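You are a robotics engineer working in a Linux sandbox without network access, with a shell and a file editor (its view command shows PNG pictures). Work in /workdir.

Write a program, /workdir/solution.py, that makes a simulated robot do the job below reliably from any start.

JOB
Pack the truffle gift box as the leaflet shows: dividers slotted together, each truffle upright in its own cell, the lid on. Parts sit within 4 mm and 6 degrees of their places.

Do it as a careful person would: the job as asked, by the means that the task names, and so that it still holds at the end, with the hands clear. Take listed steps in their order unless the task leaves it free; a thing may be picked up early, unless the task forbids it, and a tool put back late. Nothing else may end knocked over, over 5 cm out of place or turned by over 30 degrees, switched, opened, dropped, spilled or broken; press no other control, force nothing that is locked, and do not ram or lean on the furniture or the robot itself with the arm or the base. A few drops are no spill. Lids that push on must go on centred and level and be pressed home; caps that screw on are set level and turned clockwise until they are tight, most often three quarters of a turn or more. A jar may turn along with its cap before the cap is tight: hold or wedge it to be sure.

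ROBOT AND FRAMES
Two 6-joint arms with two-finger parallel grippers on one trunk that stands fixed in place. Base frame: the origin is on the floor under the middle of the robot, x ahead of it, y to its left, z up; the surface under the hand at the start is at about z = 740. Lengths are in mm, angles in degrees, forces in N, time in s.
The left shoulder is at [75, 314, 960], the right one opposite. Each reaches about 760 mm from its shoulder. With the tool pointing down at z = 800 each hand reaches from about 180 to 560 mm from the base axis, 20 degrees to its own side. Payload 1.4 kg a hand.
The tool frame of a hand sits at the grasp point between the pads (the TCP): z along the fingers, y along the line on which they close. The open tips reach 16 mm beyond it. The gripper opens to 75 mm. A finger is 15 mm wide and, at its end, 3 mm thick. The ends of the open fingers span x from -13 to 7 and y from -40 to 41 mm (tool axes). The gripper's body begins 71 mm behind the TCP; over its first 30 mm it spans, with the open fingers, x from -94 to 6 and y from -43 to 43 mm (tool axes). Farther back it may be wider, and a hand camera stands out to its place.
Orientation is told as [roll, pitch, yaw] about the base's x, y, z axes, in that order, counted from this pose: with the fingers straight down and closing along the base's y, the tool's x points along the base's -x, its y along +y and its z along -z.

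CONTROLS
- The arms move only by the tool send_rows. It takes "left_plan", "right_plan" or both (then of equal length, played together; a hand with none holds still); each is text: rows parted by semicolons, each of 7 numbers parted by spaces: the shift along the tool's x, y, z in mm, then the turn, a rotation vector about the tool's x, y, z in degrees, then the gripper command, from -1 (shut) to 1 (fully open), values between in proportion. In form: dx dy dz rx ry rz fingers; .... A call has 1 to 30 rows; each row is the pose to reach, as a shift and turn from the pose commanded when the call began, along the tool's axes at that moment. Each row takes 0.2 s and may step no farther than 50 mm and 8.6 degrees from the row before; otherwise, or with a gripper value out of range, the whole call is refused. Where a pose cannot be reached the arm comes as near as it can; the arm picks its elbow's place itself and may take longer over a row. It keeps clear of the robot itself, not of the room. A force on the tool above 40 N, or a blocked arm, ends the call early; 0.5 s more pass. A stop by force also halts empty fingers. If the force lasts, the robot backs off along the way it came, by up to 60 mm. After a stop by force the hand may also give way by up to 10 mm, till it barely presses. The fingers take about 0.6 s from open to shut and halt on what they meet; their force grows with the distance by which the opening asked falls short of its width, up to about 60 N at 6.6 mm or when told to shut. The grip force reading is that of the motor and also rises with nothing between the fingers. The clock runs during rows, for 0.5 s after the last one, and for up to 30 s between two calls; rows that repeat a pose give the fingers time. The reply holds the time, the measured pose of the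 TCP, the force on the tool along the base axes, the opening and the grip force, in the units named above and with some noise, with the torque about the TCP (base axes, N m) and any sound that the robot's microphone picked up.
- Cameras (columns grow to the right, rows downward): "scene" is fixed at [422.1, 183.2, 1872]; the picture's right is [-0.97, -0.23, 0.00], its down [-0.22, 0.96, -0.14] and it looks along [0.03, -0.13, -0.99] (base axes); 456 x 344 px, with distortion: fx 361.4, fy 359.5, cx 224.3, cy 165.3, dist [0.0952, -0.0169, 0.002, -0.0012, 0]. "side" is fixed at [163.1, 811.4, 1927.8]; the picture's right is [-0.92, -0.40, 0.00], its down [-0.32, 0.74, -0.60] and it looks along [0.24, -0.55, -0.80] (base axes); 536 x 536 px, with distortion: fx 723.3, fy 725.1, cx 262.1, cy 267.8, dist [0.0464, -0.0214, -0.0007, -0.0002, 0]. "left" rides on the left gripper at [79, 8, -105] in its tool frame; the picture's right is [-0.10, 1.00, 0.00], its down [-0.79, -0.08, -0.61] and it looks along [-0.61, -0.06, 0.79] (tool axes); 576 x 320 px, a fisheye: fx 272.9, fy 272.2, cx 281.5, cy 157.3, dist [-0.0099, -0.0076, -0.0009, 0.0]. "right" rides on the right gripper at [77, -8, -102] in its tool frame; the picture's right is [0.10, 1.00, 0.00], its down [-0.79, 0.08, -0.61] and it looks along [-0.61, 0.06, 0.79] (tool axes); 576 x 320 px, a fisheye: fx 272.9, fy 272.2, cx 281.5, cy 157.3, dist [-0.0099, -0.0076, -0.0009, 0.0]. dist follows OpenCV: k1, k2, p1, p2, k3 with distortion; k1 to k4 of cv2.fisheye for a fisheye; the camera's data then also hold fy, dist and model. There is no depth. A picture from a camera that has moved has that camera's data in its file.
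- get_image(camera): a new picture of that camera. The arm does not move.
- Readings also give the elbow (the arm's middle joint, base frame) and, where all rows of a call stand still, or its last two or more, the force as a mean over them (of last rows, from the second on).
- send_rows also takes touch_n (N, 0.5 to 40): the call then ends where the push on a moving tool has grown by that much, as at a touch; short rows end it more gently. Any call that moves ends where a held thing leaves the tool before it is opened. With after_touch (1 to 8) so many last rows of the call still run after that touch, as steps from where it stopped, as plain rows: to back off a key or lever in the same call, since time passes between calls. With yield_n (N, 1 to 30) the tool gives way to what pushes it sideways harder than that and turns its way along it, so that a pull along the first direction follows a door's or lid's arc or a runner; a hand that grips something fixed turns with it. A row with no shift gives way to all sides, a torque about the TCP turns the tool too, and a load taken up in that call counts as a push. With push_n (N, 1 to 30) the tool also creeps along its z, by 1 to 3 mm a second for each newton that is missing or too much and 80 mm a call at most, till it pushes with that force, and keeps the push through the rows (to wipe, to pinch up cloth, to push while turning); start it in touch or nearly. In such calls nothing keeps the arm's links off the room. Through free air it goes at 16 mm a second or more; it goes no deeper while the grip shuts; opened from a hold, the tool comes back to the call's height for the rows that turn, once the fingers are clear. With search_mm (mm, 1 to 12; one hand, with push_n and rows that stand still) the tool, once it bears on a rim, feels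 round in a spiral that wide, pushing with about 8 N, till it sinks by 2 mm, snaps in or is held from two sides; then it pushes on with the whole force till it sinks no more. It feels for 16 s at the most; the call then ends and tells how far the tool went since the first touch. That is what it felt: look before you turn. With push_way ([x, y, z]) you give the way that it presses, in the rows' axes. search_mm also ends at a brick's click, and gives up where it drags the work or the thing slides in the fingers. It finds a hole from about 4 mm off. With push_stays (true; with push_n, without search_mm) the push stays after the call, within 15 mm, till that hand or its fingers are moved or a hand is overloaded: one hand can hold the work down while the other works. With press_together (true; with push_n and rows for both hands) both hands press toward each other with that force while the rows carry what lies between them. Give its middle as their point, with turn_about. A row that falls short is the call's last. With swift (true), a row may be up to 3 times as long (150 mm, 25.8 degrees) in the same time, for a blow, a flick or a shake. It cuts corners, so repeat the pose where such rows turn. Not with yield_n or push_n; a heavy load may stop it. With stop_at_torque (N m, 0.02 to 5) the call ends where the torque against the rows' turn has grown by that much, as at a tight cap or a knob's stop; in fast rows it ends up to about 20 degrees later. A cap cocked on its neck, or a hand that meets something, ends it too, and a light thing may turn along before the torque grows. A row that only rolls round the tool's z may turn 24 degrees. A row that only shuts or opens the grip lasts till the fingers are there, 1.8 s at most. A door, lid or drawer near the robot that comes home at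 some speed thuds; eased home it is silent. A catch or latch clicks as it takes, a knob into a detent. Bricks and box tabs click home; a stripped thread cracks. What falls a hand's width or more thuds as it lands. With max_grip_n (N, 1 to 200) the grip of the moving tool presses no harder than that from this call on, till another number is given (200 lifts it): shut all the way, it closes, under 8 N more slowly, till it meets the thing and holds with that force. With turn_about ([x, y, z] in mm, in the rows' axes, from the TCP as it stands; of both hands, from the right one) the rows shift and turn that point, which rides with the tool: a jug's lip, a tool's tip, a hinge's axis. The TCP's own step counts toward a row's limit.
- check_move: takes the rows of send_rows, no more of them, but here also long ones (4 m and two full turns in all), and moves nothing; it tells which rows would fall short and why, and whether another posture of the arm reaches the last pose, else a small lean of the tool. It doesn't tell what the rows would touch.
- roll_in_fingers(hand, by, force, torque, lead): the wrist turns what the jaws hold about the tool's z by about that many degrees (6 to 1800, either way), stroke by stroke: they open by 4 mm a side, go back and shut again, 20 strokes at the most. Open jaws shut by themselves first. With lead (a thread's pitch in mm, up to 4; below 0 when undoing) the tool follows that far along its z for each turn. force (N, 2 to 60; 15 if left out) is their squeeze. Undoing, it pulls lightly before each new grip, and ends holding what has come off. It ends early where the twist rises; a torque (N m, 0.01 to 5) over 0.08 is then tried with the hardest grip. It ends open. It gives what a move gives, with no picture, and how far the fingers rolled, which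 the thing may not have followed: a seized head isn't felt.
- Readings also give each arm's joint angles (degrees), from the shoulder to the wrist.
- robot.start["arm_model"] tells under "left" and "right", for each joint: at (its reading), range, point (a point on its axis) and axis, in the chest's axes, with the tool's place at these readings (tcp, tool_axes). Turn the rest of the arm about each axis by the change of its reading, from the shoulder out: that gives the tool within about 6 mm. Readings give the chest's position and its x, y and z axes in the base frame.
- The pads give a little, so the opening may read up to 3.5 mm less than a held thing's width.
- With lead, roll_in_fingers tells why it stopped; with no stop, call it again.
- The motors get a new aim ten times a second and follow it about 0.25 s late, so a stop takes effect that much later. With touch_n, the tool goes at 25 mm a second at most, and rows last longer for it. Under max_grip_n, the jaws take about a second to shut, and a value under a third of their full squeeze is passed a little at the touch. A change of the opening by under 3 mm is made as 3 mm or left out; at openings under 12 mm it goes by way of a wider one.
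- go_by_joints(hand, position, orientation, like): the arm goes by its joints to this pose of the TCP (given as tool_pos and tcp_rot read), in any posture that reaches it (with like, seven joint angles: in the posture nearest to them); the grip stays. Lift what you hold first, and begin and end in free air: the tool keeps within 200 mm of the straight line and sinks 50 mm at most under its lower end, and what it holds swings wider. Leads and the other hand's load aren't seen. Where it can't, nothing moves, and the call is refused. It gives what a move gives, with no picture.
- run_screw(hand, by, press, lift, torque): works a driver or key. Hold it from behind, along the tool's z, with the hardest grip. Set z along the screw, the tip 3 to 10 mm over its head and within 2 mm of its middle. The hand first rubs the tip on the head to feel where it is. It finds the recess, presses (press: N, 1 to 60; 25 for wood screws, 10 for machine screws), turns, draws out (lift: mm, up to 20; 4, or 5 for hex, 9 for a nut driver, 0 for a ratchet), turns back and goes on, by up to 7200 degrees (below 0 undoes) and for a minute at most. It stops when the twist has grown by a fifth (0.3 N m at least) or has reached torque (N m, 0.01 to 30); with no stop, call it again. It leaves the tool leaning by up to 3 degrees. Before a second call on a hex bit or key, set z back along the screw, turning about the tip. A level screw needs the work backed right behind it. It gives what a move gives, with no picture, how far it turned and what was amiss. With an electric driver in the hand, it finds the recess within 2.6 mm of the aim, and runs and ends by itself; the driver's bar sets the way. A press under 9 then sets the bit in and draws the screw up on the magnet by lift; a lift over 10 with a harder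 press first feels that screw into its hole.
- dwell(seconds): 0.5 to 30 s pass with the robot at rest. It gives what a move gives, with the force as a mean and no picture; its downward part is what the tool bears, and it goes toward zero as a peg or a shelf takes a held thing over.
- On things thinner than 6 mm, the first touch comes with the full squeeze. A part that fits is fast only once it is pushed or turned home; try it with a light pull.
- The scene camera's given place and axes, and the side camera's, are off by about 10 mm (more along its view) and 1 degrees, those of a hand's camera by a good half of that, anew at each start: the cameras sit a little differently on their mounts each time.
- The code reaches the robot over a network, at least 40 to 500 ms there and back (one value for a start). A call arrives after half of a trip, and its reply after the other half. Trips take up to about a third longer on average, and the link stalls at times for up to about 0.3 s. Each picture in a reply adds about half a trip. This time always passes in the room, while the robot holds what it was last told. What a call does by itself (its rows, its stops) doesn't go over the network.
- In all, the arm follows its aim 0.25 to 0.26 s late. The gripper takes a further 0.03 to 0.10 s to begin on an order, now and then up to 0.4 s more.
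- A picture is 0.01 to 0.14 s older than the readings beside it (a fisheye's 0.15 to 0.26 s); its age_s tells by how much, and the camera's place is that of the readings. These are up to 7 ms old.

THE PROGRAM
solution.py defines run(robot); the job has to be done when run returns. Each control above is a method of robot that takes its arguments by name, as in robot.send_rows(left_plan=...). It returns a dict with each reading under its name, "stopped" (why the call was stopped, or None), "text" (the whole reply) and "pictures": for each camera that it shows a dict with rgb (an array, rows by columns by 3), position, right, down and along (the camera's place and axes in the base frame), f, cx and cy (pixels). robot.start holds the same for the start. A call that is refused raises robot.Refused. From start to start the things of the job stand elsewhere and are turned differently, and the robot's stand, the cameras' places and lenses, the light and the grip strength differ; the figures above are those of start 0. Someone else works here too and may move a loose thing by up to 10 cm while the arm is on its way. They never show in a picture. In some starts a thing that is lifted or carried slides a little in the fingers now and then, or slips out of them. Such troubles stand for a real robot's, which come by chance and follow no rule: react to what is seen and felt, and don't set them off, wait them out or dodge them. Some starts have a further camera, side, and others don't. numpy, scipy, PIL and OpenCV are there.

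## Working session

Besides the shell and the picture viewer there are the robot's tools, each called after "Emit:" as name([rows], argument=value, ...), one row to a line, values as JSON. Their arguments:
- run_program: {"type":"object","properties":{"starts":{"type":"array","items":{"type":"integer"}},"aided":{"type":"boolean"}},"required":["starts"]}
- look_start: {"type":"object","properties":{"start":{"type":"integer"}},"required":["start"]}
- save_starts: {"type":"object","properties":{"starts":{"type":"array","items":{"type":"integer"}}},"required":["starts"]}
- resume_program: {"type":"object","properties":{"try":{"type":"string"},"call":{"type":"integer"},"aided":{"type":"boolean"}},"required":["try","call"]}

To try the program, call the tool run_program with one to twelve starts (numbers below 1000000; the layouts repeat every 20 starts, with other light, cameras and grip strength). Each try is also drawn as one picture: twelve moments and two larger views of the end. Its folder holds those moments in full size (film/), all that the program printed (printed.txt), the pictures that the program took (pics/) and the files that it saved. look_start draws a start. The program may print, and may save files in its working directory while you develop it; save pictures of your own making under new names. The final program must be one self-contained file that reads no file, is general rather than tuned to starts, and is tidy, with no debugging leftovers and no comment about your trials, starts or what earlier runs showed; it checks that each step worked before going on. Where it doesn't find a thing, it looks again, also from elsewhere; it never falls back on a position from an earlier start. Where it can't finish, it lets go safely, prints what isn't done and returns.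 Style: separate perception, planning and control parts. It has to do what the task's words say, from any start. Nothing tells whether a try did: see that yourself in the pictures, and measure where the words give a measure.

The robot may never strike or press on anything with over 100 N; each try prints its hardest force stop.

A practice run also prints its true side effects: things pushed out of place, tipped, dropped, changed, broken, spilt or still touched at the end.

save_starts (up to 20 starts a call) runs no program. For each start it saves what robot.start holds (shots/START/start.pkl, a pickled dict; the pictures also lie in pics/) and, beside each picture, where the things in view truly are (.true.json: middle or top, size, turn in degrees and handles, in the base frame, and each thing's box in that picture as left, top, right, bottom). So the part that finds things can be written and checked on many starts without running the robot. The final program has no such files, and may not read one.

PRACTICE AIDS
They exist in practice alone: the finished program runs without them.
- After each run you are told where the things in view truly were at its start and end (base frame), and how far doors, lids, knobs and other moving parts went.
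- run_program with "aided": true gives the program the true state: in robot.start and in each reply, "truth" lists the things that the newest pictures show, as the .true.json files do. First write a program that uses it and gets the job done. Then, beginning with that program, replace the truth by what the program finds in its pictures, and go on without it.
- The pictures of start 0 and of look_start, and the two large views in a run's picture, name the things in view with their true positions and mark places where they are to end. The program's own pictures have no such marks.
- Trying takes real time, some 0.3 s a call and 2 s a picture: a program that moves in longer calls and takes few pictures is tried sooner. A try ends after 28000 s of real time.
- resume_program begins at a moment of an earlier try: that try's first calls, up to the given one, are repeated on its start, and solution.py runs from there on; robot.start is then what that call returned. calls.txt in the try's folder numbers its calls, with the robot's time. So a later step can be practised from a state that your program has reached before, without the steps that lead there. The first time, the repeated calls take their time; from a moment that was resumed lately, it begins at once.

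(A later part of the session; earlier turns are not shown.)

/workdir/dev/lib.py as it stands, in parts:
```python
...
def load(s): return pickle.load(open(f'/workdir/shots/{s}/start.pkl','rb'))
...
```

```bash
cd /workdir; cat src/55* src/60* src/70*; cat dev/mk.sh dev/dbg.py dev/e5.py dev/e6.py dev/lib.py
```

```text
# ======================================================================
# Planning
# ======================================================================

WORK_PLACE = (400.0, 10.0)


def bearing(arm, T):
    x, y = T[:2, 3] - arm.chain.root[:2]
    return np.degrees(np.arctan2(y, x))


def upright(T):
    """The level pose at the same place, turned alike."""
    return flat_pose(*T[:3, 3], heading(T))


def facing(T, direction):
    """The pose of a thing that is alike end for end, with its x axis as near to the direction as can be."""
    return T @ turn(z=180) if abs(wrap(heading(T) - direction)) > 90 else T


def tips_at(point, yaw=0.0, pitch=0.0, roll=0.0):
    """The tool pose that has its fingertips at the point."""
    return tool_pose(point, yaw, pitch, roll) @ shift(z=-FINGERTIP)


def least_lean(arm, make, most=45):
    """Of the poses make(angle), that with the least angle which the arm reaches."""
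    return next((make(angle) for angle in range(0, most, 2) if arm.reaches(make(angle))), make(most))


def viewpoint(arm, site, ahead, aside, height, yaw=0.0, pitch=10.0):
    """A tool pose near the site, told as the arm faces it."""
    frame = flat_pose(*site.pose[:2, 3], TABLE_Z, bearing(arm, site.pose))
    return least_lean(arm, lambda more: frame @ tool_pose((ahead, aside, height), yaw, pitch + more))


def card_grip(card, along=0.0, depth=9.0, pitch=0.0, roll=0.0):
    """The tool pose whose fingers straddle a standing card's top."""
    return card @ shift(along, 0, CARD_HEIGHT - depth / 2) @ tips_at((0, 0, 0), 0, pitch, roll) @ shift(z=depth / 2)


def card_pinch(shape):
    """How a card is held, in its own frame; the end next to the camera stays in view."""
    return card_grip(np.eye(4), -CELL / 2) if shape is LONG_DIVIDER else card_grip(np.eye(4), pitch=12)


def card_places(shape):
    """Where the dividers go, in the box's frame."""
    if shape is LONG_DIVIDER:
        return [flat_pose(0, v, BOX_WALL, 0) for v in (CELL / 2, -CELL / 2)]
    return [flat_pose(u, 0, BOX_WALL, 90) for u in (0, CELL, -CELL)]


# ======================================================================
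# Control
# ======================================================================

class Trouble(Exception):
    """A step that could not be done."""


class Arm:
    """One arm. Callers give true poses; the readings differ from them by errors that the eye finds."""

    OPEN = 74.8

    def __init__(self, robot, hand):
        self.robot, self.hand = robot, hand
        self.side = 1 if hand == "left" else -1
        self.chain = Kinematics(self.side)
        self.set_errors(np.zeros(3), np.zeros(3))
        self._take(robot.start)
        self.aim = self.read_pose
        self.asked_opening = self.OPEN

    def _take(self, reply):
        turned = Rotation.from_euler("xyz", reply[self.hand + "_tcp_rot"], degrees=True).as_matrix()
        self.read_pose = pose(reply[self.hand + "_tool_pos"], turned @ FINGERS_DOWN)
        self.opening = reply[self.hand + "_gripper_width"]
        self.force = np.array(reply[self.hand + "_ft_force"])
        self.reply = reply

    def set_errors(self, wrist, drift):
        self.offsets = np.concatenate([np.zeros(3), wrist])
        self.drift, self.lean = np.array(drift, float), np.eye(3)

    def correct(self, change):
        self.drift = self.drift + change[:3]
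        self.lean = rot(change[3:]) @ self.lean

    def true_pose(self, read):
        T = self.chain.forward(self.chain.solve(read)[0] + self.offsets)
        return pose(T[:3, 3] + self.drift, self.lean @ T[:3, :3])

    def joints_for(self, T):
        q, spare = self.chain.solve(pose(T[:3, 3] - self.drift, self.lean.T @ T[:3, :3]))
        return q - self.offsets, spare

    def reaches(self, T, spare=12.0):
        """Whether the pose leaves the elbow bent, both as it is read and as it truly is."""
        q, left = self.joints_for(T)
        return min(left, self.chain.solve(T)[1]) >= spare and bool(np.all((q > self.chain.LOW) & (q < self.chain.HIGH)))

    @property
    def pose(self):
        return self.true_pose(self.read_pose)

    @property
    def goal(self):
        """Where the tool would be if nothing touched it."""
        return self.true_pose(self.aim)

    def swing_to(self, goal):
        """A long move through free air, by the joints."""
        read = self.chain.forward(self.joints_for(goal)[0])
        angles = Rotation.from_matrix(read[:3, :3] @ FINGERS_DOWN).as_euler("xyz", degrees=True)
        self._take(self.robot.go_by_joints(hand=self.hand, position=read[:3, 3].tolist(), orientation=angles.tolist()))
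        self.aim = read if np.linalg.norm(difference(read, self.read_pose)) < 10 else self.read_pose

    def _path(self, goals, step):
        """Joint angles, row by row: the tool goes straight while the wrist turns evenly."""
        here, path = self.goal, []
        for goal in goals:
            start, end = self.joints_for(here)[0], self.joints_for(goal)[0]
            change = difference(goal, here)
            turning = max(np.linalg.norm(change[3:]), abs(end[5] + end[0] - start[5] - start[0]))
            count = int(np.ceil(max(np.linalg.norm(change[:3]) / step, turning / min(6.0, step / 2.5), 0.5)))
            for share in np.arange(1, count + 1) / count:
                R = self.true_pose(self.chain.forward(start + share * (end - start)))[:3, :3]
                path.append(self.chain.forward(self.joints_for(pose(here[:3, 3] + share * change[:3], R))[0]))
            here = goal
        return path

    def move(self, *goals, step=35.0, opening=None, rest=2, touching=False, **options):
        """Goes through the goals; False if the arm was stopped or didn't get there.

        A move that ends in free air also corrects the estimate of where the motors aim.
        """
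        path = self._path(goals, step) or [self.aim]
        path += [path[-1]] * rest
        if opening is not None:
            self.asked_opening = opening
        while path:
            part, path = path[:28], path[28:]
            fingers = np.clip(2 * self.asked_opening / self.OPEN - 1, -1, 1)
            rows = [" ".join("%.3f" % v for v in (*untwist(inverse(self.aim) @ T), fingers)) for T in part]
            self._take(self.robot.send_rows(**{self.hand + "_plan": "; ".join(rows)}, **options))
            self.aim = part[-1]
            miss = difference(self.read_pose, self.aim)
            note("move", self.hand, self.pose[:3, 3], miss, self.force, self.opening, self.reply["stopped"])
            if self.reply["stopped"]:
                self.aim = self.read_pose
                return False
        if touching or not goals:
            return True
        short = np.linalg.norm(miss[:3])
        self.aim = displaced(self.aim, miss * (0.5 if short < 6 else 1.0))
        return short < 25

    def settle(self, goal, within=0.7, tries=4):
        """Goes to the goal and works off what the joints' friction leaves."""
        for _ in range(tries):
            arrived = self.move(goal, step=15.0, rest=1)
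            miss = difference(self.pose, goal)
            if not arrived or (np.linalg.norm(miss[:3]) < within and np.linalg.norm(miss[3:]) < 0.6 * within):
                break
        return arrived

    def fingers(self, opening, rest=3, **options):
        return self.move(opening=opening, rest=rest, **options)


class Packer:
    """The job, step by step."""

    def __init__(self, robot):
        self.robot = robot
        self.arms = [Arm(robot, hand) for hand in ("left", "right")]
        self.eyes = {arm: Eye(robot, arm) for arm in self.arms}
        self.mats, self.box = {}, None

    def park(self, arm):
        here = arm.pose
        arm.move(shift(z=max(0.0, TABLE_Z + 110 - here[2, 3])) @ here, tool_pose((280, 310 * arm.side, TABLE_Z + 130)))

    def wake(self, arm):
        arm.swing_to(tool_pose((280, 310 * arm.side, TABLE_Z + 130)))
        shots = []
        for opening in (20, 45, Arm.OPEN):
            arm.fingers(opening)
            shots.append((self.eyes[arm].picture(), arm.opening))
        self.eyes[arm].fit_mount(shots)

    def take_overview(self):
        found = overview(View(self.robot.get_image(camera="scene")["pictures"]["scene"]))
        self.box = Site(BOX, found["box"])
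        self.mats = {arm: Site(MAT, found[arm.hand]) for arm in self.arms}
        self.lid_guess = found["lid"]

    def calibrate(self, arm):
        eye, sightings = self.eyes[arm], []
        for ahead, aside, height, yaw in ((-60, 0, 110, 0), (-20, 55, 90, -35), (-20, -55, 90, 35)):
            arm.move(viewpoint(arm, self.box, ahead, aside, height, yaw), opening=Arm.OPEN)
            if eye.look(self.box, (NEAR, UNKNOWN) if sightings else (UNKNOWN, FAR)):
                sightings.append((arm.read_pose, inverse(arm.pose) @ self.box.pose))
                eye.learn(self.box, sightings)

    def fetch_box(self, arm):
        eye, box = self.eyes[arm], self.box
        arm.move(viewpoint(arm, box, -70, 0, 110, pitch=20), opening=30)
        if not eye.look(box, (UNKNOWN, FAR)):
            raise Trouble("the box")
        box.pose = facing(box.pose, 90 * arm.side)
        wall = (BOX_SIZE[0] - BOX_WALL / 2, 0, BOX_SIZE[2] - 12)
        grip = inverse(box.pose) @ least_lean(arm, lambda pitch: box.pose @ tips_at(wall, -90 * arm.side, 18 + pitch))
        for height in (45, 18):
            arm.move(shift(z=height) @ box.pose @ grip)
            if not eye.look(box):
                raise Trouble("the box")
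        arm.move(box.pose @ grip, step=15)
        arm.fingers(2.5, rest=4)
        goal = flat_pose(*WORK_PLACE, TABLE_Z, 90 * arm.side)
        arm.move(shift(z=1) @ goal @ grip, step=15)
        arm.fingers(20)
        box.pose = goal
        arm.move(shift(z=50) @ arm.pose)

    def survey(self, arm):
        eye, mat, views = self.eyes[arm], self.mats[arm], []
        mat.things = []
        for ahead, aside, yaw in ((-90, 50, -45), (-125, 0, 0), (-90, -50, 45)):
            arm.move(viewpoint(arm, mat, ahead, aside, 130, yaw), opening=Arm.OPEN)
            view = eye.look(mat, [(4, 1, 1.5, 0.4) if views else (18, 2.5, 1.5, 0.4)])
            if view:
                view.pose = inverse(mat.pose) @ view.pose
                views.append(view)
        for view in views:
            view.pose = mat.pose @ view.pose
        find_dividers(mat, views)
        find_truffles(mat, views, 40)

    def aim_at(self, arm, site, thing, grip, heights, opening):
        """Comes down over a thing, looking at each height; grip is the tool's pose in the thing's frame."""
        eye = self.eyes[arm]
        for height in heights:
            arm.move(shift(z=height) @ site.pose @ thing.place @ grip, opening=opening)
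            view = eye.look(site)
            if not view or site.fit(thing, [view], (3, 3, 1)) < 0.5:
                raise Trouble("lost sight of the " + thing.kind)

    def pull_tray(self, arm):
        """Draws the tray near by its nearest divider, till the hand can take the farthest upright."""
        tray = self.mats[arm]
        cards = sorted((thing for thing in tray.things if isinstance(thing.shape, Divider)), key=lambda t: (tray.pose @ t.place)[0, 3])
        for card in cards:
            card.place = inverse(tray.pose) @ facing(tray.pose @ card.place, -90 * arm.side)
        near, far = cards[0], cards[-1]
        way = next(way for way in range(0, 250, 10) if arm.reaches(shift(-way) @ tray.pose @ far.place @ card_pinch(far.shape), 25))
        if not way:
            return
        hook = least_lean(arm, lambda roll: card_grip(tray.pose @ near.place, depth=14, roll=roll * arm.side))
        hook = inverse(tray.pose @ near.place) @ hook
        self.aim_at(arm, tray, near, hook, (70, 25), 18)
        start = tray.pose @ near.place
        arm.move(start @ hook, step=15)
        end = card_grip(shift(-way - 18, -8 * arm.side) @ start, depth=14)
        arm.move(end, step=10, touching=True)
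        arm.move(shift(6) @ card_grip(flat_pose(*arm.pose[:2, 3], start[2, 3], heading(start)), depth=14), step=10, touching=True)
        tray.pose = shift(*(arm.pose[:2, 3] - start[:2, 3])) @ tray.pose
        arm.move(shift(z=45) @ arm.goal)

    def take_card(self, arm, site, card):
        """Takes a standing card; returns its pose in the tool frame."""
        grip = card_pinch(card.shape)
        self.aim_at(arm, site, card, grip, (45, 14), 14)
        arm.settle(site.pose @ card.place @ grip, within=1.2)
        x, _, z, _, pitch, _ = untwist(inverse(site.pose @ card.place) @ arm.pose @ inverse(grip))
        held = inverse(twist(np.array([x, 0, z, 0, pitch, 0])) @ grip)
        arm.fingers(0, rest=6, max_grip_n=30)
        arm.move(shift(z=12) @ arm.goal, step=4, rest=0, touching=True)
        arm.move(shift(z=45) @ arm.goal)
        site.things.remove(card)
        return self.eyes[arm].in_hand(self.eyes[arm].view(), card.shape, held, (1.5, 0.5, 0.5, 1, 0.4, 0.7))

    def set_card(self, arm, card, held, place):
        """Lowers the card askew between the walls, turns it straight, and slots it home."""
        eye, box = self.eyes[arm], self.box
        askew = 15 if card.shape is LONG_DIVIDER else 20

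        def hand(height, yaw=0.0, along=0.0):
            return box.pose @ place @ shift(along, 0, height) @ turn(z=yaw) @ inverse(held)

        def offset():
            if not eye.look(box, held=[(card.shape, held)]):
                raise Trouble("lost sight of the box")
            d = untwist(inverse(box.pose @ place) @ arm.pose @ held)
            note("offset", d, truth("box"), truth(card.kind))
            return d

        arm.move(hand(60, askew))
        offset()
        arm.move(hand(42, askew))
        offset()
        arm.move(hand(28, askew), hand(28), step=8, touching=True)
        for _ in range(3):
            d = offset()
            if abs(d[1]) + card.shape.half * abs(np.radians(d[5])) < 1.2:
                break
            arm.move(hand(27, along=d[0]) @ inverse(arm.pose) @ arm.goal, step=8, touching=True)
        arm.move(hand(13, along=d[0]) @ inverse(arm.pose) @ arm.goal, step=4, touching=True)
        d = offset()
        arm.move(shift(z=-d[2] - 3) @ arm.goal, step=4, touching=True)
        offset()
        arm.fingers(9)
        arm.move(shift(z=50) @ arm.goal)
        card.place = place
        box.things.append(card)
cd /workdir; cat src/*.py dev/dbg.py dev/$1.py > solution.py; python -c "import ast;ast.parse(open('solution.py').read())"


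import pickle, time
np.set_printoptions(precision=2, suppress=True, linewidth=200)
NOTES = open('notes.txt', 'w'); LOG = []; T0 = time.time(); STATE = {'n': 0, 'truth': None, 'pic': None}


def note(tag, *args, fit=None):
    print('%4d %4.0f %s' % (STATE['n'], time.time() - T0, tag), *['%.2f' % a if isinstance(a, float) else a for a in args], flush=True, file=NOTES)
    if fit is not None and fit.sights:
        im = cv2.resize(fit.sights[0][0].rgb[..., ::-1], None, fx=2, fy=2, interpolation=cv2.INTER_CUBIC)
        for (view, _, _), (at, _), shown, good in zip(fit.sights, fit._outlines(fit.x), fit.shown, fit.matched):
            if view.rgb is not fit.sights[0][0].rgb: continue
            for u, g in zip(at[shown], good[shown]):
                x, y = np.rint(u * 2 + .5).astype(int); im[y:y + 2, x:x + 2] = (0, 255, 0) if g else (0, 0, 255)
        STATE['k'] = STATE.get('k', 0) + 1
        cv2.imwrite('fit_%03d_%03d_%s.jpg' % (STATE['n'], STATE['k'], tag), im[::-1, ::-1], [1, 93, cv2.IMWRITE_JPEG_SAMPLING_FACTOR, cv2.IMWRITE_JPEG_SAMPLING_FACTOR_444])


class Spy:
    def __init__(s, robot): s.robot = robot; s.start = robot.start; s.Refused = robot.Refused; s.last = robot.start

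    def __getattr__(s, name):
        def call(**kw):
            STATE['n'] += 1
            r = getattr(s.robot, name)(**kw)
            if r.get('truth'): STATE['truth'] = r['truth']
            if name == 'get_image':
                LOG.append(dict(n=STATE['n'], cam=kw['camera'], pic=r['pictures'][kw['camera']], truth=r.get('truth'),
                                read={k: v for k, v in s.last.items() if k not in ('pictures', 'truth', 'text')},
                                state={k: copy.deepcopy(f()) for k, f in WATCH.items()}))
            else: s.last = r
            return r
        return call


WATCH = {}


def watch(eyes):
    for h, e in eyes.items():
        WATCH[h] = lambda e=e: dict(mount=e.mount, pose=e.arm.pose, offsets=e.arm.offsets, drift=e.arm.drift, lean=e.arm.lean)


def run(robot):
    try: main(Spy(robot))
    finally: pickle.dump(LOG, open('log.pkl', 'wb'))


def save(job, name):
    """checkpoint for resume_program"""
    objs = [job] + job.arms + list(job.eyes.values()); robot = job.robot
    class P(pickle.Pickler):
        def persistent_id(s, o):
            if o is robot: return 'robot'
            if isinstance(o, Shape): return next(k for k, v in globals().items() if v is o)
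            if isinstance(o, type) and globals().get(o.__name__) is o: return o.__name__
            if isinstance(o, dict) and 'pictures' in o: return 'reply'
    P(open('cp_%s.pkl' % name, 'wb')).dump((STATE['n'], job)); print('checkpoint', name, 'call', STATE['n'])


def restore(robot, path):
    class U(pickle.Unpickler):
        def persistent_load(s, k): return robot if k == 'robot' else robot.start if k == 'reply' else globals()[k]
    STATE['n'], job = U(open(path, 'rb')).load(); watch({a.hand: e for a, e in job.eyes.items()})
    return job


def truth(name):
    return [(t['centre'], t['yaw'], t['tilt']) for t in STATE['truth'] or [] if name in t['name']]


def report(site):
    print('site', site.pose[:3, 3], round(heading(site.pose), 1), [(t.kind[:5], *np.round((site.pose @ t.place)[:2, 3]).astype(int).tolist()) for t in site.things])


def main(robot):
    job = Packer(robot); watch({a.hand: e for a, e in job.eyes.items()}); L, R = job.arms
    job.wake(R); job.wake(L); job.take_overview()
    job.fetch_box(L); job.calibrate(L); report(job.box); print(truth('box'))
    for k in range(3): job.eyes[L].picture(); print(L.read_pose[:3, 3])
    job.park(L); job.calibrate(R); report(job.box)
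    job.survey(R); report(job.mats[R]); job.park(R)
    job.survey(L); report(job.mats[L]); save(job, 'surveyed')


def main(robot):
    job = restore(robot, '/workdir/runs/008_start13/cp_a.pkl'); L, R = job.arms
    arm = L; eye = job.eyes[L]; mat = job.mats[L]; mat.things = mat.things[:-1]
    job.pull_tray(L); eye.look(mat); print(truth('long')); save(job, 'pulled')
    for card, place in zip([t for t in mat.things if t.shape is LONG_DIVIDER], card_places(LONG_DIVIDER)):
        held = job.take_card(L, mat, card); print(truth('long'), (arm.pose @ held @ shift(z=11))[:3, 3])
        place = inverse(job.box.pose) @ facing(job.box.pose @ place, -90)
        job.set_card(L, card, held, place); eye.look(job.box); print(truth('long'), truth('box'))
    save(job, 'long')
import glob,pickle,json,sys
_src=''.join(open(f).read() for f in sorted(glob.glob('/workdir/src/*.py')))
open('/tmp/_all.py','w').write(_src)
exec(compile(_src,'/tmp/_all.py','exec'))
np.set_printoptions(precision=2,suppress=True,linewidth=170)
def load(s): return pickle.load(open(f'/workdir/shots/{s}/start.pkl','rb'))
def from_rpy(a): return Rotation.from_euler('xyz',a,degrees=True).as_matrix()@FINGERS_DOWN
def read_pose(d,h): return pose(d[h+'_tool_pos'],from_rpy(d[h+'_tcp_rot']))
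def draw(view,pts,sc=2,cols=None,crop=None):
    im=cv2.resize(view.rgb[...,::-1],None,fx=sc,fy=sc,interpolation=cv2.INTER_CUBIC)
    if not isinstance(pts,list): pts=[pts]
    for k,P in enumerate(pts):
        c=(cols or [(0,255,0),(255,0,255),(255,255,0),(0,0,255),(255,0,0)])[k%5]
        for u in view.pixels(P):
            x,y=np.rint((u+.5)*sc-.5).astype(int)
            if 0<=x<im.shape[1] and 0<=y<im.shape[0]: im[y:y+1+(sc>2),x:x+1+(sc>2)]=c
    if view.fisheye: im=im[::-1,::-1].copy()
    if crop: im=im[int(crop[1]*sc):int(crop[3]*sc),int(crop[0]*sc):int(crop[2]*sc)]
    return im
def sheet(ims,cols,out='/tmp/a.png'):
    H=max(i.shape[0] for i in ims);W=max(i.shape[1] for i in ims)
    ims=[cv2.copyMakeBorder(i,0,H-i.shape[0],0,W-i.shape[1],0) for i in ims]
    while len(ims)%cols: ims.append(ims[0]*0)
    cv2.imwrite(out,np.vstack([np.hstack(ims[i:i+cols]) for i in range(0,len(ims),cols)]))
class ShapeFit(Fit):
    """place(x)-> list of Edges in camera frames; for identification only"""
    def __init__(s,views,place,spread):
        Fit.__init__(s,[(v,e,None) for v,e in zip(views,place(np.zeros(len(spread))))],spread);s.place=place;s.views=views
    def _outlines(s,x,stride=1): return [v.outline(e.points,e.tangents) for v,e in zip(s.views,s.place(x))]
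    def _jacobian(s,at,normals):
        return np.stack([((np.vstack([v.pixels(e.points) for v,e in zip(s.views,s.place(s.x+0.01*d))])-at)*normals).sum(1)/0.01 for d in np.eye(len(s.x))],1)
NOM={'left':pose([79,7.8,-105],rot([-28.37,-31.35,91.73])),'right':pose([79,-7.8,-104.2],rot([-30.53,-27.72,81.08]))}
def note(*a,**k): pass
KIND={'gift box':BOX,'long divider':LONG_DIVIDER,'short divider':SHORT_DIVIDER}
def true_things(log):
    """all things ever listed, by rounded position (for static scenes)"""
    out={}
    for e in log:
        for t in e['truth'] or []:
            out[(t['name'],tuple(t['centre']))]=t
    return list(out.values())
def true_part(t):
    n=t['name'];sh=KIND.get(n) or (TRUFFLE if 'truffle' in n else LID if 'lid' in n else None)
    return sh and (sh,flat_pose(*t['centre'][:2],t['foot_top_z'][0],t['yaw']))
def logged_view(e):
    v=View(e['pic']);st=e['state'][e['cam']]
    for hull in hand_hulls(e['read'][e['cam']+'_gripper_width']): v.hide(apply(inverse(st['mount']),hull),3)
    v.pose=st['pose']@st['mount'];return v
def show_fit(fit,sc=1.5):
    ims={}
    for (view,_,_),(at,_),shown,good in zip(fit.sights,fit._outlines(fit.x),fit.shown,fit.matched):
        im=ims.setdefault(id(view.rgb),cv2.resize(view.rgb[...,::-1],None,fx=sc,fy=sc,interpolation=cv2.INTER_CUBIC))
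        for u,g in zip(at[shown],good[shown]):
            x,y=np.rint((u+.5)*sc-.5).astype(int);im[y:y+2,x:x+2]=(0,255,0) if g else (0,0,255)
    return [i[::-1,::-1] for i in ims.values()]
def restore(path,robot=None):
    class U(pickle.Unpickler):
        def persistent_load(s,k): return robot if k=='robot' else {} if k=='reply' else globals()[k]
    return U(open(path,'rb')).load()[1]
```

```bash
cd /workdir/runs/011_start13; ls | head -80; cut -c1-260 notes.txt | sed -n 1,200p | grep -v "^.*fit " | sed -n 14,62p
```

```text
calls.txt
cp_long.pkl
cp_pulled.pkl
film
film.png
fit_063_001_locate.jpg
fit_063_002_fit.jpg
fit_065_003_locate.jpg
fit_065_004_fit.jpg
fit_070_005_locate.jpg
fit_072_006_locate.jpg
fit_072_007_fit.jpg
fit_074_008_locate.jpg
fit_074_009_fit.jpg
fit_079_010_in_hand.jpg
fit_081_011_locate.jpg
fit_083_012_locate.jpg
fit_085_013_locate.jpg
fit_087_014_locate.jpg
fit_089_015_locate.jpg
fit_092_016_locate.jpg
fit_094_017_locate.jpg
fit_097_018_locate.jpg
fit_099_019_locate.jpg
fit_099_020_fit.jpg
fit_101_021_locate.jpg
fit_101_022_fit.jpg
fit_106_023_in_hand.jpg
fit_108_024_locate.jpg
fit_110_025_locate.jpg
fit_112_026_locate.jpg
fit_114_027_locate.jpg
fit_116_028_locate.jpg
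fit_119_029_locate.jpg
log.pkl
notes.txt
pics
printed.txt
solution.py
  75   26 move left [547.   357.78 776.91] [ 0.07 -0.47 -0.11 -0.18  0.08 -0.23] [ 3.3 -0.9 -0.3] 14.00 None
  76   30 move left [547.2  357.28 777.8 ] [ 0.24 -0.74  0.84  0.   -0.06  0.18] [-0.5  0.4  1.8] 1.80 None
  77   32 move left [547.21 357.88 785.49] [ 0.24 -0.14 -3.46  0.   -0.06 -0.02] [ 0.5  0.1 -1.4] 1.80 None
  78   33 move left [546.1  357.58 831.  ] [-0.86 -0.44 -2.96  0.01  0.04 -0.12] [ 3.3 -0.6 -1. ] 1.80 None
  79   34 in_hand 0.84 [ 0.23  0.36 -0.01 -1.98  0.   -0.61] [1.21 0.25 0.5  0.47 0.4  0.23]
  80   38 move left [382.11  28.68 833.77] [ 0.19 -2.08 -0.1  -0.23 -0.08 -0.62] [-2.8  3.3  0.7] 1.40 None
  81   40 locate left Box 0.63 [-2.42  0.74  0.33 -3.8   0.97 -0.03]
  81   40 offset [-0.92  0.68 55.96  0.25  0.73 13.97] [([408.0, 16.0, 759.0], -88.0, 0)] [([387.0, 18.0, 809.0], -73.0, 4), ([583.0, 341.0, 759.0], -92.0, 0)]
  82   42 move left [380.31  29.16 816.53] [-0.86  1.02  0.65  0.48  0.12 -0.14] [ 0.4 -1.9  1.1] 1.40 None
  83   44 locate left Box 0.62 [ 0.15 -0.57  0.13 -0.19  0.35 -0.1 ]
  83   44 offset [-1.45 -1.5  42.17  0.17  0.85 14.74] [([408.0, 16.0, 759.0], -88.0, 0)] [([385.0, 19.0, 796.0], -72.0, 3), ([583.0, 341.0, 759.0], -92.0, 0)]
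  84   48 move left [383.05  30.58 800.81] [-3.89  1.   -1.19  0.05  0.73  1.03] [ 3.  -4.8  0.4] 1.40 None
  85   50 locate left Box 0.64 [-0.11 -0.89 -0.12 -0.09 -0.03  0.19]
  85   50 offset [-1.1  -4.75 26.78 -0.83  0.17  1.13] [([408.0, 16.0, 759.0], -88.0, 0)] [([382.0, 20.0, 779.0], -86.0, 8), ([583.0, 341.0, 759.0], -92.0, 0)]
  86   52 move left [388.68  30.88 801.07] [-2.96  1.05 -1.02  0.07  0.64  0.65] [-2.1  0.7  0.7] 1.40 None
  87   53 locate left Box 0.66 [ 0.04  0.15  0.    0.14  0.11 -0.2 ]
  87   53 offset [-1.13  0.57 26.99  0.21  0.08 -0.44] [([408.0, 16.0, 759.0], -88.0, 0)] [([388.0, 20.0, 779.0], -87.0, 8), ([583.0, 341.0, 759.0], -92.0, 0)]
  88   55 move left [388.88  30.97 801.42] [-2.16  1.11 -0.75  0.08  0.44  0.2 ] [ 1.4 -1.8 -0.4] 1.40 None
  89   56 locate left Box 0.66 [ 0.1  -0.06  0.07 -0.22  0.02 -0.01]
  89   56 offset [-1.2   0.74 27.08  0.22  0.04 -0.45] [([408.0, 16.0, 759.0], -88.0, 0)] [([388.0, 20.0, 779.0], -87.0, 8), ([583.0, 341.0, 759.0], -92.0, 0)]
  90   58 move left [388.99  31.36 801.11] [-1.28  1.5  -0.72  0.14  0.22  0.05] [ 0.4  0.1 -0.9] 1.40 None
  91   60 move left [388.89  30.87 794.18] [-0.13  1.5   6.64  0.03 -0.28 -0.09] [-0.6  0.  10.7] 1.80 None
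  92   62 locate left Box 0.67 [-0.05  0.5  -0.01  1.69 -0.11 -0.32]
  92   62 offset [-0.95  1.86 22.1   0.81 -0.18 -0.16] [([408.0, 16.0, 759.0], -88.0, 0)] [([389.0, 21.0, 773.0], -87.0, 12), ([583.0, 341.0, 759.0], -92.0, 0)]
  93   65 move left [385.58  34.32 786.27] [-3.43  4.9  22.13  1.62  0.08  0.22] [-5.5 -1.9 37.3] 1.80 None
  94   67 locate left Box 0.67 [ 3.81  3.26  0.08  9.02 -0.78 -0.81]
  94   67 offset [-1.22  2.48 21.    1.37  0.56  0.03] [([408.0, 16.0, 759.0], -88.0, 0)] [([389.0, 21.0, 773.0], -87.0, 12), ([583.0, 341.0, 759.0], -92.0, 0)]
  95   70 move left [388.8   30.23 805.67] [-0.23  0.8  32.63  0.86 -1.15 -0.  ] [0.2 0.  0. ] 9.10 None
  96   71 move left [389.49  30.66 821.5 ] [ 0.47  1.3  -1.67  0.03 -0.28  0.21] [-1.1  1.1 -1.2] 9.10 None
  97   73 locate left Box 0.57 [ -4.07  -3.8   -0.12 -10.8    0.87   1.01]
  98   75 move left [586.36 360.62 824.96] [-1.    1.73  2.99  0.1  -0.36  0.51] [-8.7 -1.  -0.5] 14.00 None
  99   76 locate left Mat 0.90 [-0.1   0.01  0.19  3.79 -1.26  0.14]
 100   78 move left [583.78 357.87 788.23] [-3.02 -0.38 -2.84 -0.3   0.66 -0.12] [ 8.9 -0.1 -1. ] 14.00 None
 101   79 locate left Mat 0.91 [ 0.22 -0.74 -0.22  0.06 -0.27  0.05]
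 102   80 move left [585.96 355.31 776.72] [-0.7  -0.47 -0.3  -0.09  0.29 -0.08] [ 8.8 -0.3 -1.4] 14.00 None
 103   83 move left [587.17 355.5  776.11] [ 0.85 -0.03 -0.75 -0.06 -0.05 -0.05] [-1.6  0.3 -1.1] 1.80 None
 104   84 move left [588.67 355.4  789.  ] [ 2.35 -0.13  0.15 -0.07 -0.25 -0.06] [-5.3 -0.2 -0.7] 1.80 None
 105   86 move left [587.78 355.8  834.59] [ 1.45  0.27  0.75 -0.07 -0.35  0.03] [ 3.4  0.7 -0.2] 1.80 None
 106   87 in_hand 0.81 [ 0.19  0.25 -0.03 -2.76 -0.01 -0.11] [1.38 0.24 0.5  0.43 0.4  0.21]
 107   91 move left [424.55  28.86 832.59] [ 0.07 -0.94 -1.11 -0.   -0.1  -0.51] [-3.5  1.8  0.2] 1.80 None
 108   93 locate left Box 0.54 [ 0.7   0.41  0.08 -2.62  1.22 -0.23]
 108   93 offset [ 1.42  0.71 55.62  0.58  1.17 14.42] [([409.0, 16.0, 759.0], -88.0, 0)] [([389.0, 21.0, 773.0], -87.0, 12), ([430.0, 16.0, 814.0], -73.0, 3)]
 109   96 move left [423.46  32.18 813.63] [-0.56  1.71 -2.06  0.39 -0.06  0.04] [ 5.  -3.9 -0.7] 1.80 None
 110   98 locate left Box 0.55 [-0.35 -0.19 -0.02 -0.59  0.16  0.06]
 110   98 offset [-2.18 -0.83 38.99  0.12  0.59 15.  ] [([409.0, 16.0, 759.0], -88.0, 0)] [([389.0, 21.0, 773.0], -87.0, 12), ([428.0, 20.0, 798.0], -73.0, 3)]
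 111  102 move left [428.61  30.03 799.95] [-0.85 -1.46 -1.81 -0.16  0.22  0.53] [ 4.  -4.  -1.3] 1.80 None
 112  104 locate left Box 0.55 [ 3.69  0.62 -0.22  0.26  0.11 -0.08]
 112  104 offset [ 4.96  0.06 26.4  -0.08  0.01  0.76] [([409.0, 17.0, 759.0], -88.0, 0)] [([390.0, 22.0, 773.0], -87.0, 12), ([429.0, 18.0, 785.0], -87.0, 2)]
 113  107 move left [429.11  29.95 790.27] [-0.54 -1.58  1.67 -0.17  0.08  0.49] [-0.2  1.2  1.4] 1.80 None
```

```bash
cd /workdir; cat dev/mont.py; cd runs/011_start13; python - <<'E'
import cv2,numpy as np
fs=['fit_079_010_in_hand.jpg','fit_083_012_locate.jpg','fit_085_013_locate.jpg','fit_097_018_locate.jpg']
ims=[cv2.imread(f)[:,250:900] for f in fs]
cv2.imwrite('/tmp/a.png',np.vstack([np.hstack(ims[:2]),np.hstack(ims[2:])]))
E
```

```text
import sys,cv2,numpy as np,glob,os
# mont.py out scale cols files...
out,sc,cols=sys.argv[1],float(sys.argv[2]),int(sys.argv[3])
ims=[]
for f in sys.argv[4:]:
    im=cv2.imread(f)
    if im.shape[:2]==(320,576): im=im[::-1,::-1]
    im=cv2.resize(im,None,fx=sc,fy=sc,interpolation=cv2.INTER_CUBIC if sc>1 else cv2.INTER_AREA)
    cv2.putText(im,os.path.basename(f)[:-4],(4,14),0,0.5,(0,255,255),1);ims.append(im)
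H=max(i.shape[0] for i in ims);W=max(i.shape[1] for i in ims)
ims=[cv2.copyMakeBorder(i,0,H-i.shape[0],0,W-i.shape[1],0) for i in ims]
while len(ims)%cols: ims.append(ims[0]*0)
cv2.imwrite(out,np.vstack([np.hstack(ims[i:i+cols]) for i in range(0,len(ims),cols)]))
```

View /tmp/a.png

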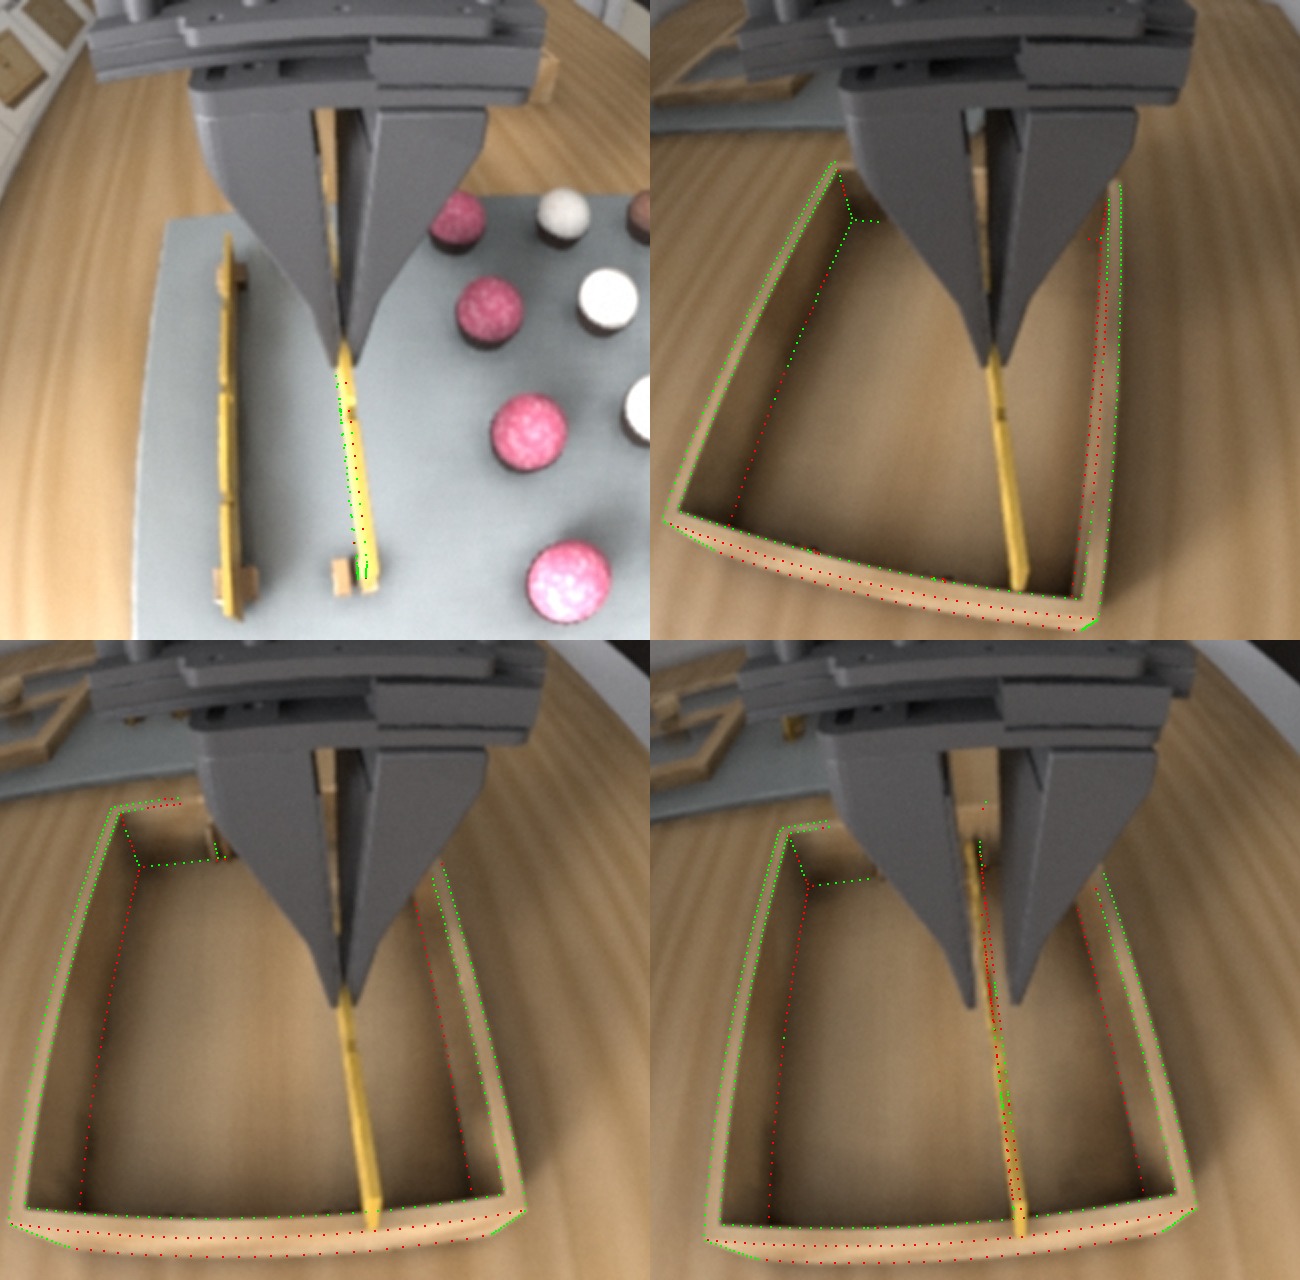

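```bash
cd /workdir; python - <<'E'
exec(open('dev/lib.py').read())
log=pickle.load(open('runs/011_start13/log.pkl','rb'))
print([t for t in log[6]['truth'] if 'long' in t['name']][0])
for e in log:
    if e['n']>=72:
        print(e['n'],[(t['centre'],t['yaw'],t['tilt'],t['foot_top_z']) for t in e['truth'] if 'long' in t['name']], e['state']['left']['pose'][:3,3])
E
```

```text
{'name': 'long divider', 'centre': [387.0, 18.0, 809.0], 'size': [166.0, 2.0, 22.0], 'yaw': -73.0, 'tilt': 4, 'foot_top_z': [794.0, 824.0]}
72 [([543.0, 342.0, 759.0], -92.0, 0, [748.0, 770.0]), ([583.0, 341.0, 759.0], -92.0, 0, [748.0, 770.0])] [547.4  355.76 823.27]
74 [([543.0, 342.0, 759.0], -92.0, 0, [748.0, 770.0]), ([583.0, 341.0, 759.0], -92.0, 0, [748.0, 770.0])] [547.66 355.48 792.14]
79 [([542.0, 342.0, 811.0], -92.0, 0, [800.0, 822.0]), ([583.0, 341.0, 759.0], -92.0, 0, [748.0, 770.0])] [546.1  357.58 831.  ]
81 [([387.0, 18.0, 809.0], -73.0, 4, [794.0, 824.0]), ([583.0, 341.0, 759.0], -92.0, 0, [748.0, 770.0])] [382.11  28.68 833.77]
83 [([385.0, 19.0, 796.0], -72.0, 3, [781.0, 811.0]), ([583.0, 341.0, 759.0], -92.0, 0, [748.0, 770.0])] [380.31  29.16 816.53]
85 [([382.0, 20.0, 779.0], -86.0, 8, [756.0, 802.0]), ([583.0, 341.0, 759.0], -92.0, 0, [748.0, 770.0])] [383.05  30.58 800.81]
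87 [([388.0, 20.0, 779.0], -87.0, 8, [757.0, 802.0]), ([583.0, 341.0, 759.0], -92.0, 0, [748.0, 770.0])] [388.68  30.88 801.07]
89 [([388.0, 20.0, 779.0], -87.0, 8, [757.0, 802.0]), ([583.0, 341.0, 759.0], -92.0, 0, [748.0, 770.0])] [388.88  30.97 801.42]
92 [([389.0, 21.0, 773.0], -87.0, 12, [745.0, 802.0]), ([583.0, 341.0, 759.0], -92.0, 0, [748.0, 770.0])] [388.89  30.87 794.18]
94 [([389.0, 21.0, 773.0], -87.0, 12, [745.0, 802.0]), ([583.0, 341.0, 759.0], -92.0, 0, [748.0, 770.0])] [385.58  34.32 786.27]
97 [([389.0, 21.0, 773.0], -87.0, 12, [745.0, 802.0]), ([583.0, 341.0, 759.0], -92.0, 0, [748.0, 770.0])] [389.49  30.66 821.5 ]
99 [([389.0, 21.0, 773.0], -87.0, 12, [745.0, 802.0]), ([583.0, 341.0, 759.0], -92.0, 0, [748.0, 770.0])] [586.36 360.62 824.96]
101 [([389.0, 21.0, 773.0], -87.0, 12, [745.0, 802.0]), ([583.0, 341.0, 759.0], -92.0, 0, [748.0, 770.0])] [583.78 357.87 788.23]
106 [([389.0, 21.0, 773.0], -87.0, 12, [745.0, 802.0]), ([584.0, 341.0, 819.0], -92.0, 0, [808.0, 830.0])] [587.78 355.8  834.59]
108 [([389.0, 21.0, 773.0], -87.0, 12, [745.0, 802.0]), ([430.0, 16.0, 814.0], -73.0, 3, [802.0, 827.0])] [424.55  28.86 832.59]
110 [([389.0, 21.0, 773.0], -87.0, 12, [745.0, 802.0]), ([428.0, 20.0, 798.0], -73.0, 3, [786.0, 809.0])] [423.46  32.18 813.63]
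112 [([390.0, 22.0, 773.0], -87.0, 12, [745.0, 802.0]), ([429.0, 18.0, 785.0], -87.0, 2, [773.0, 796.0])] [428.61  30.03 799.95]
114 [([390.0, 22.0, 773.0], -87.0, 12, [745.0, 802.0]), ([430.0, 18.0, 776.0], -88.0, 2, [764.0, 787.0])] [429.11  29.95 790.27]
116 [([390.0, 22.0, 773.0], -87.0, 12, [745.0, 802.0]), ([430.0, 19.0, 757.0], -88.0, 2, [745.0, 768.0])] [429.22  30.35 771.72]
119 [([390.0, 22.0, 773.0], -87.0, 12, [745.0, 802.0]), ([430.0, 19.0, 756.0], -88.0, 0, [745.0, 767.0])] [429.92  31.53 817.4 ]
```

```bash
cd /workdir/runs/011_start13; sed -n 111,130p notes.txt | cut -c1-200; python - <<'E'
import cv2,numpy as np
fs=['fit_110_025_locate.jpg','fit_112_026_locate.jpg','fit_114_027_locate.jpg','fit_116_028_locate.jpg']
ims=[cv2.imread(f)[80:,250:900] for f in fs]
cv2.imwrite('/tmp/a.png',np.vstack([np.hstack(ims[:2]),np.hstack(ims[2:])]))
E
```

```text
(no output)
```

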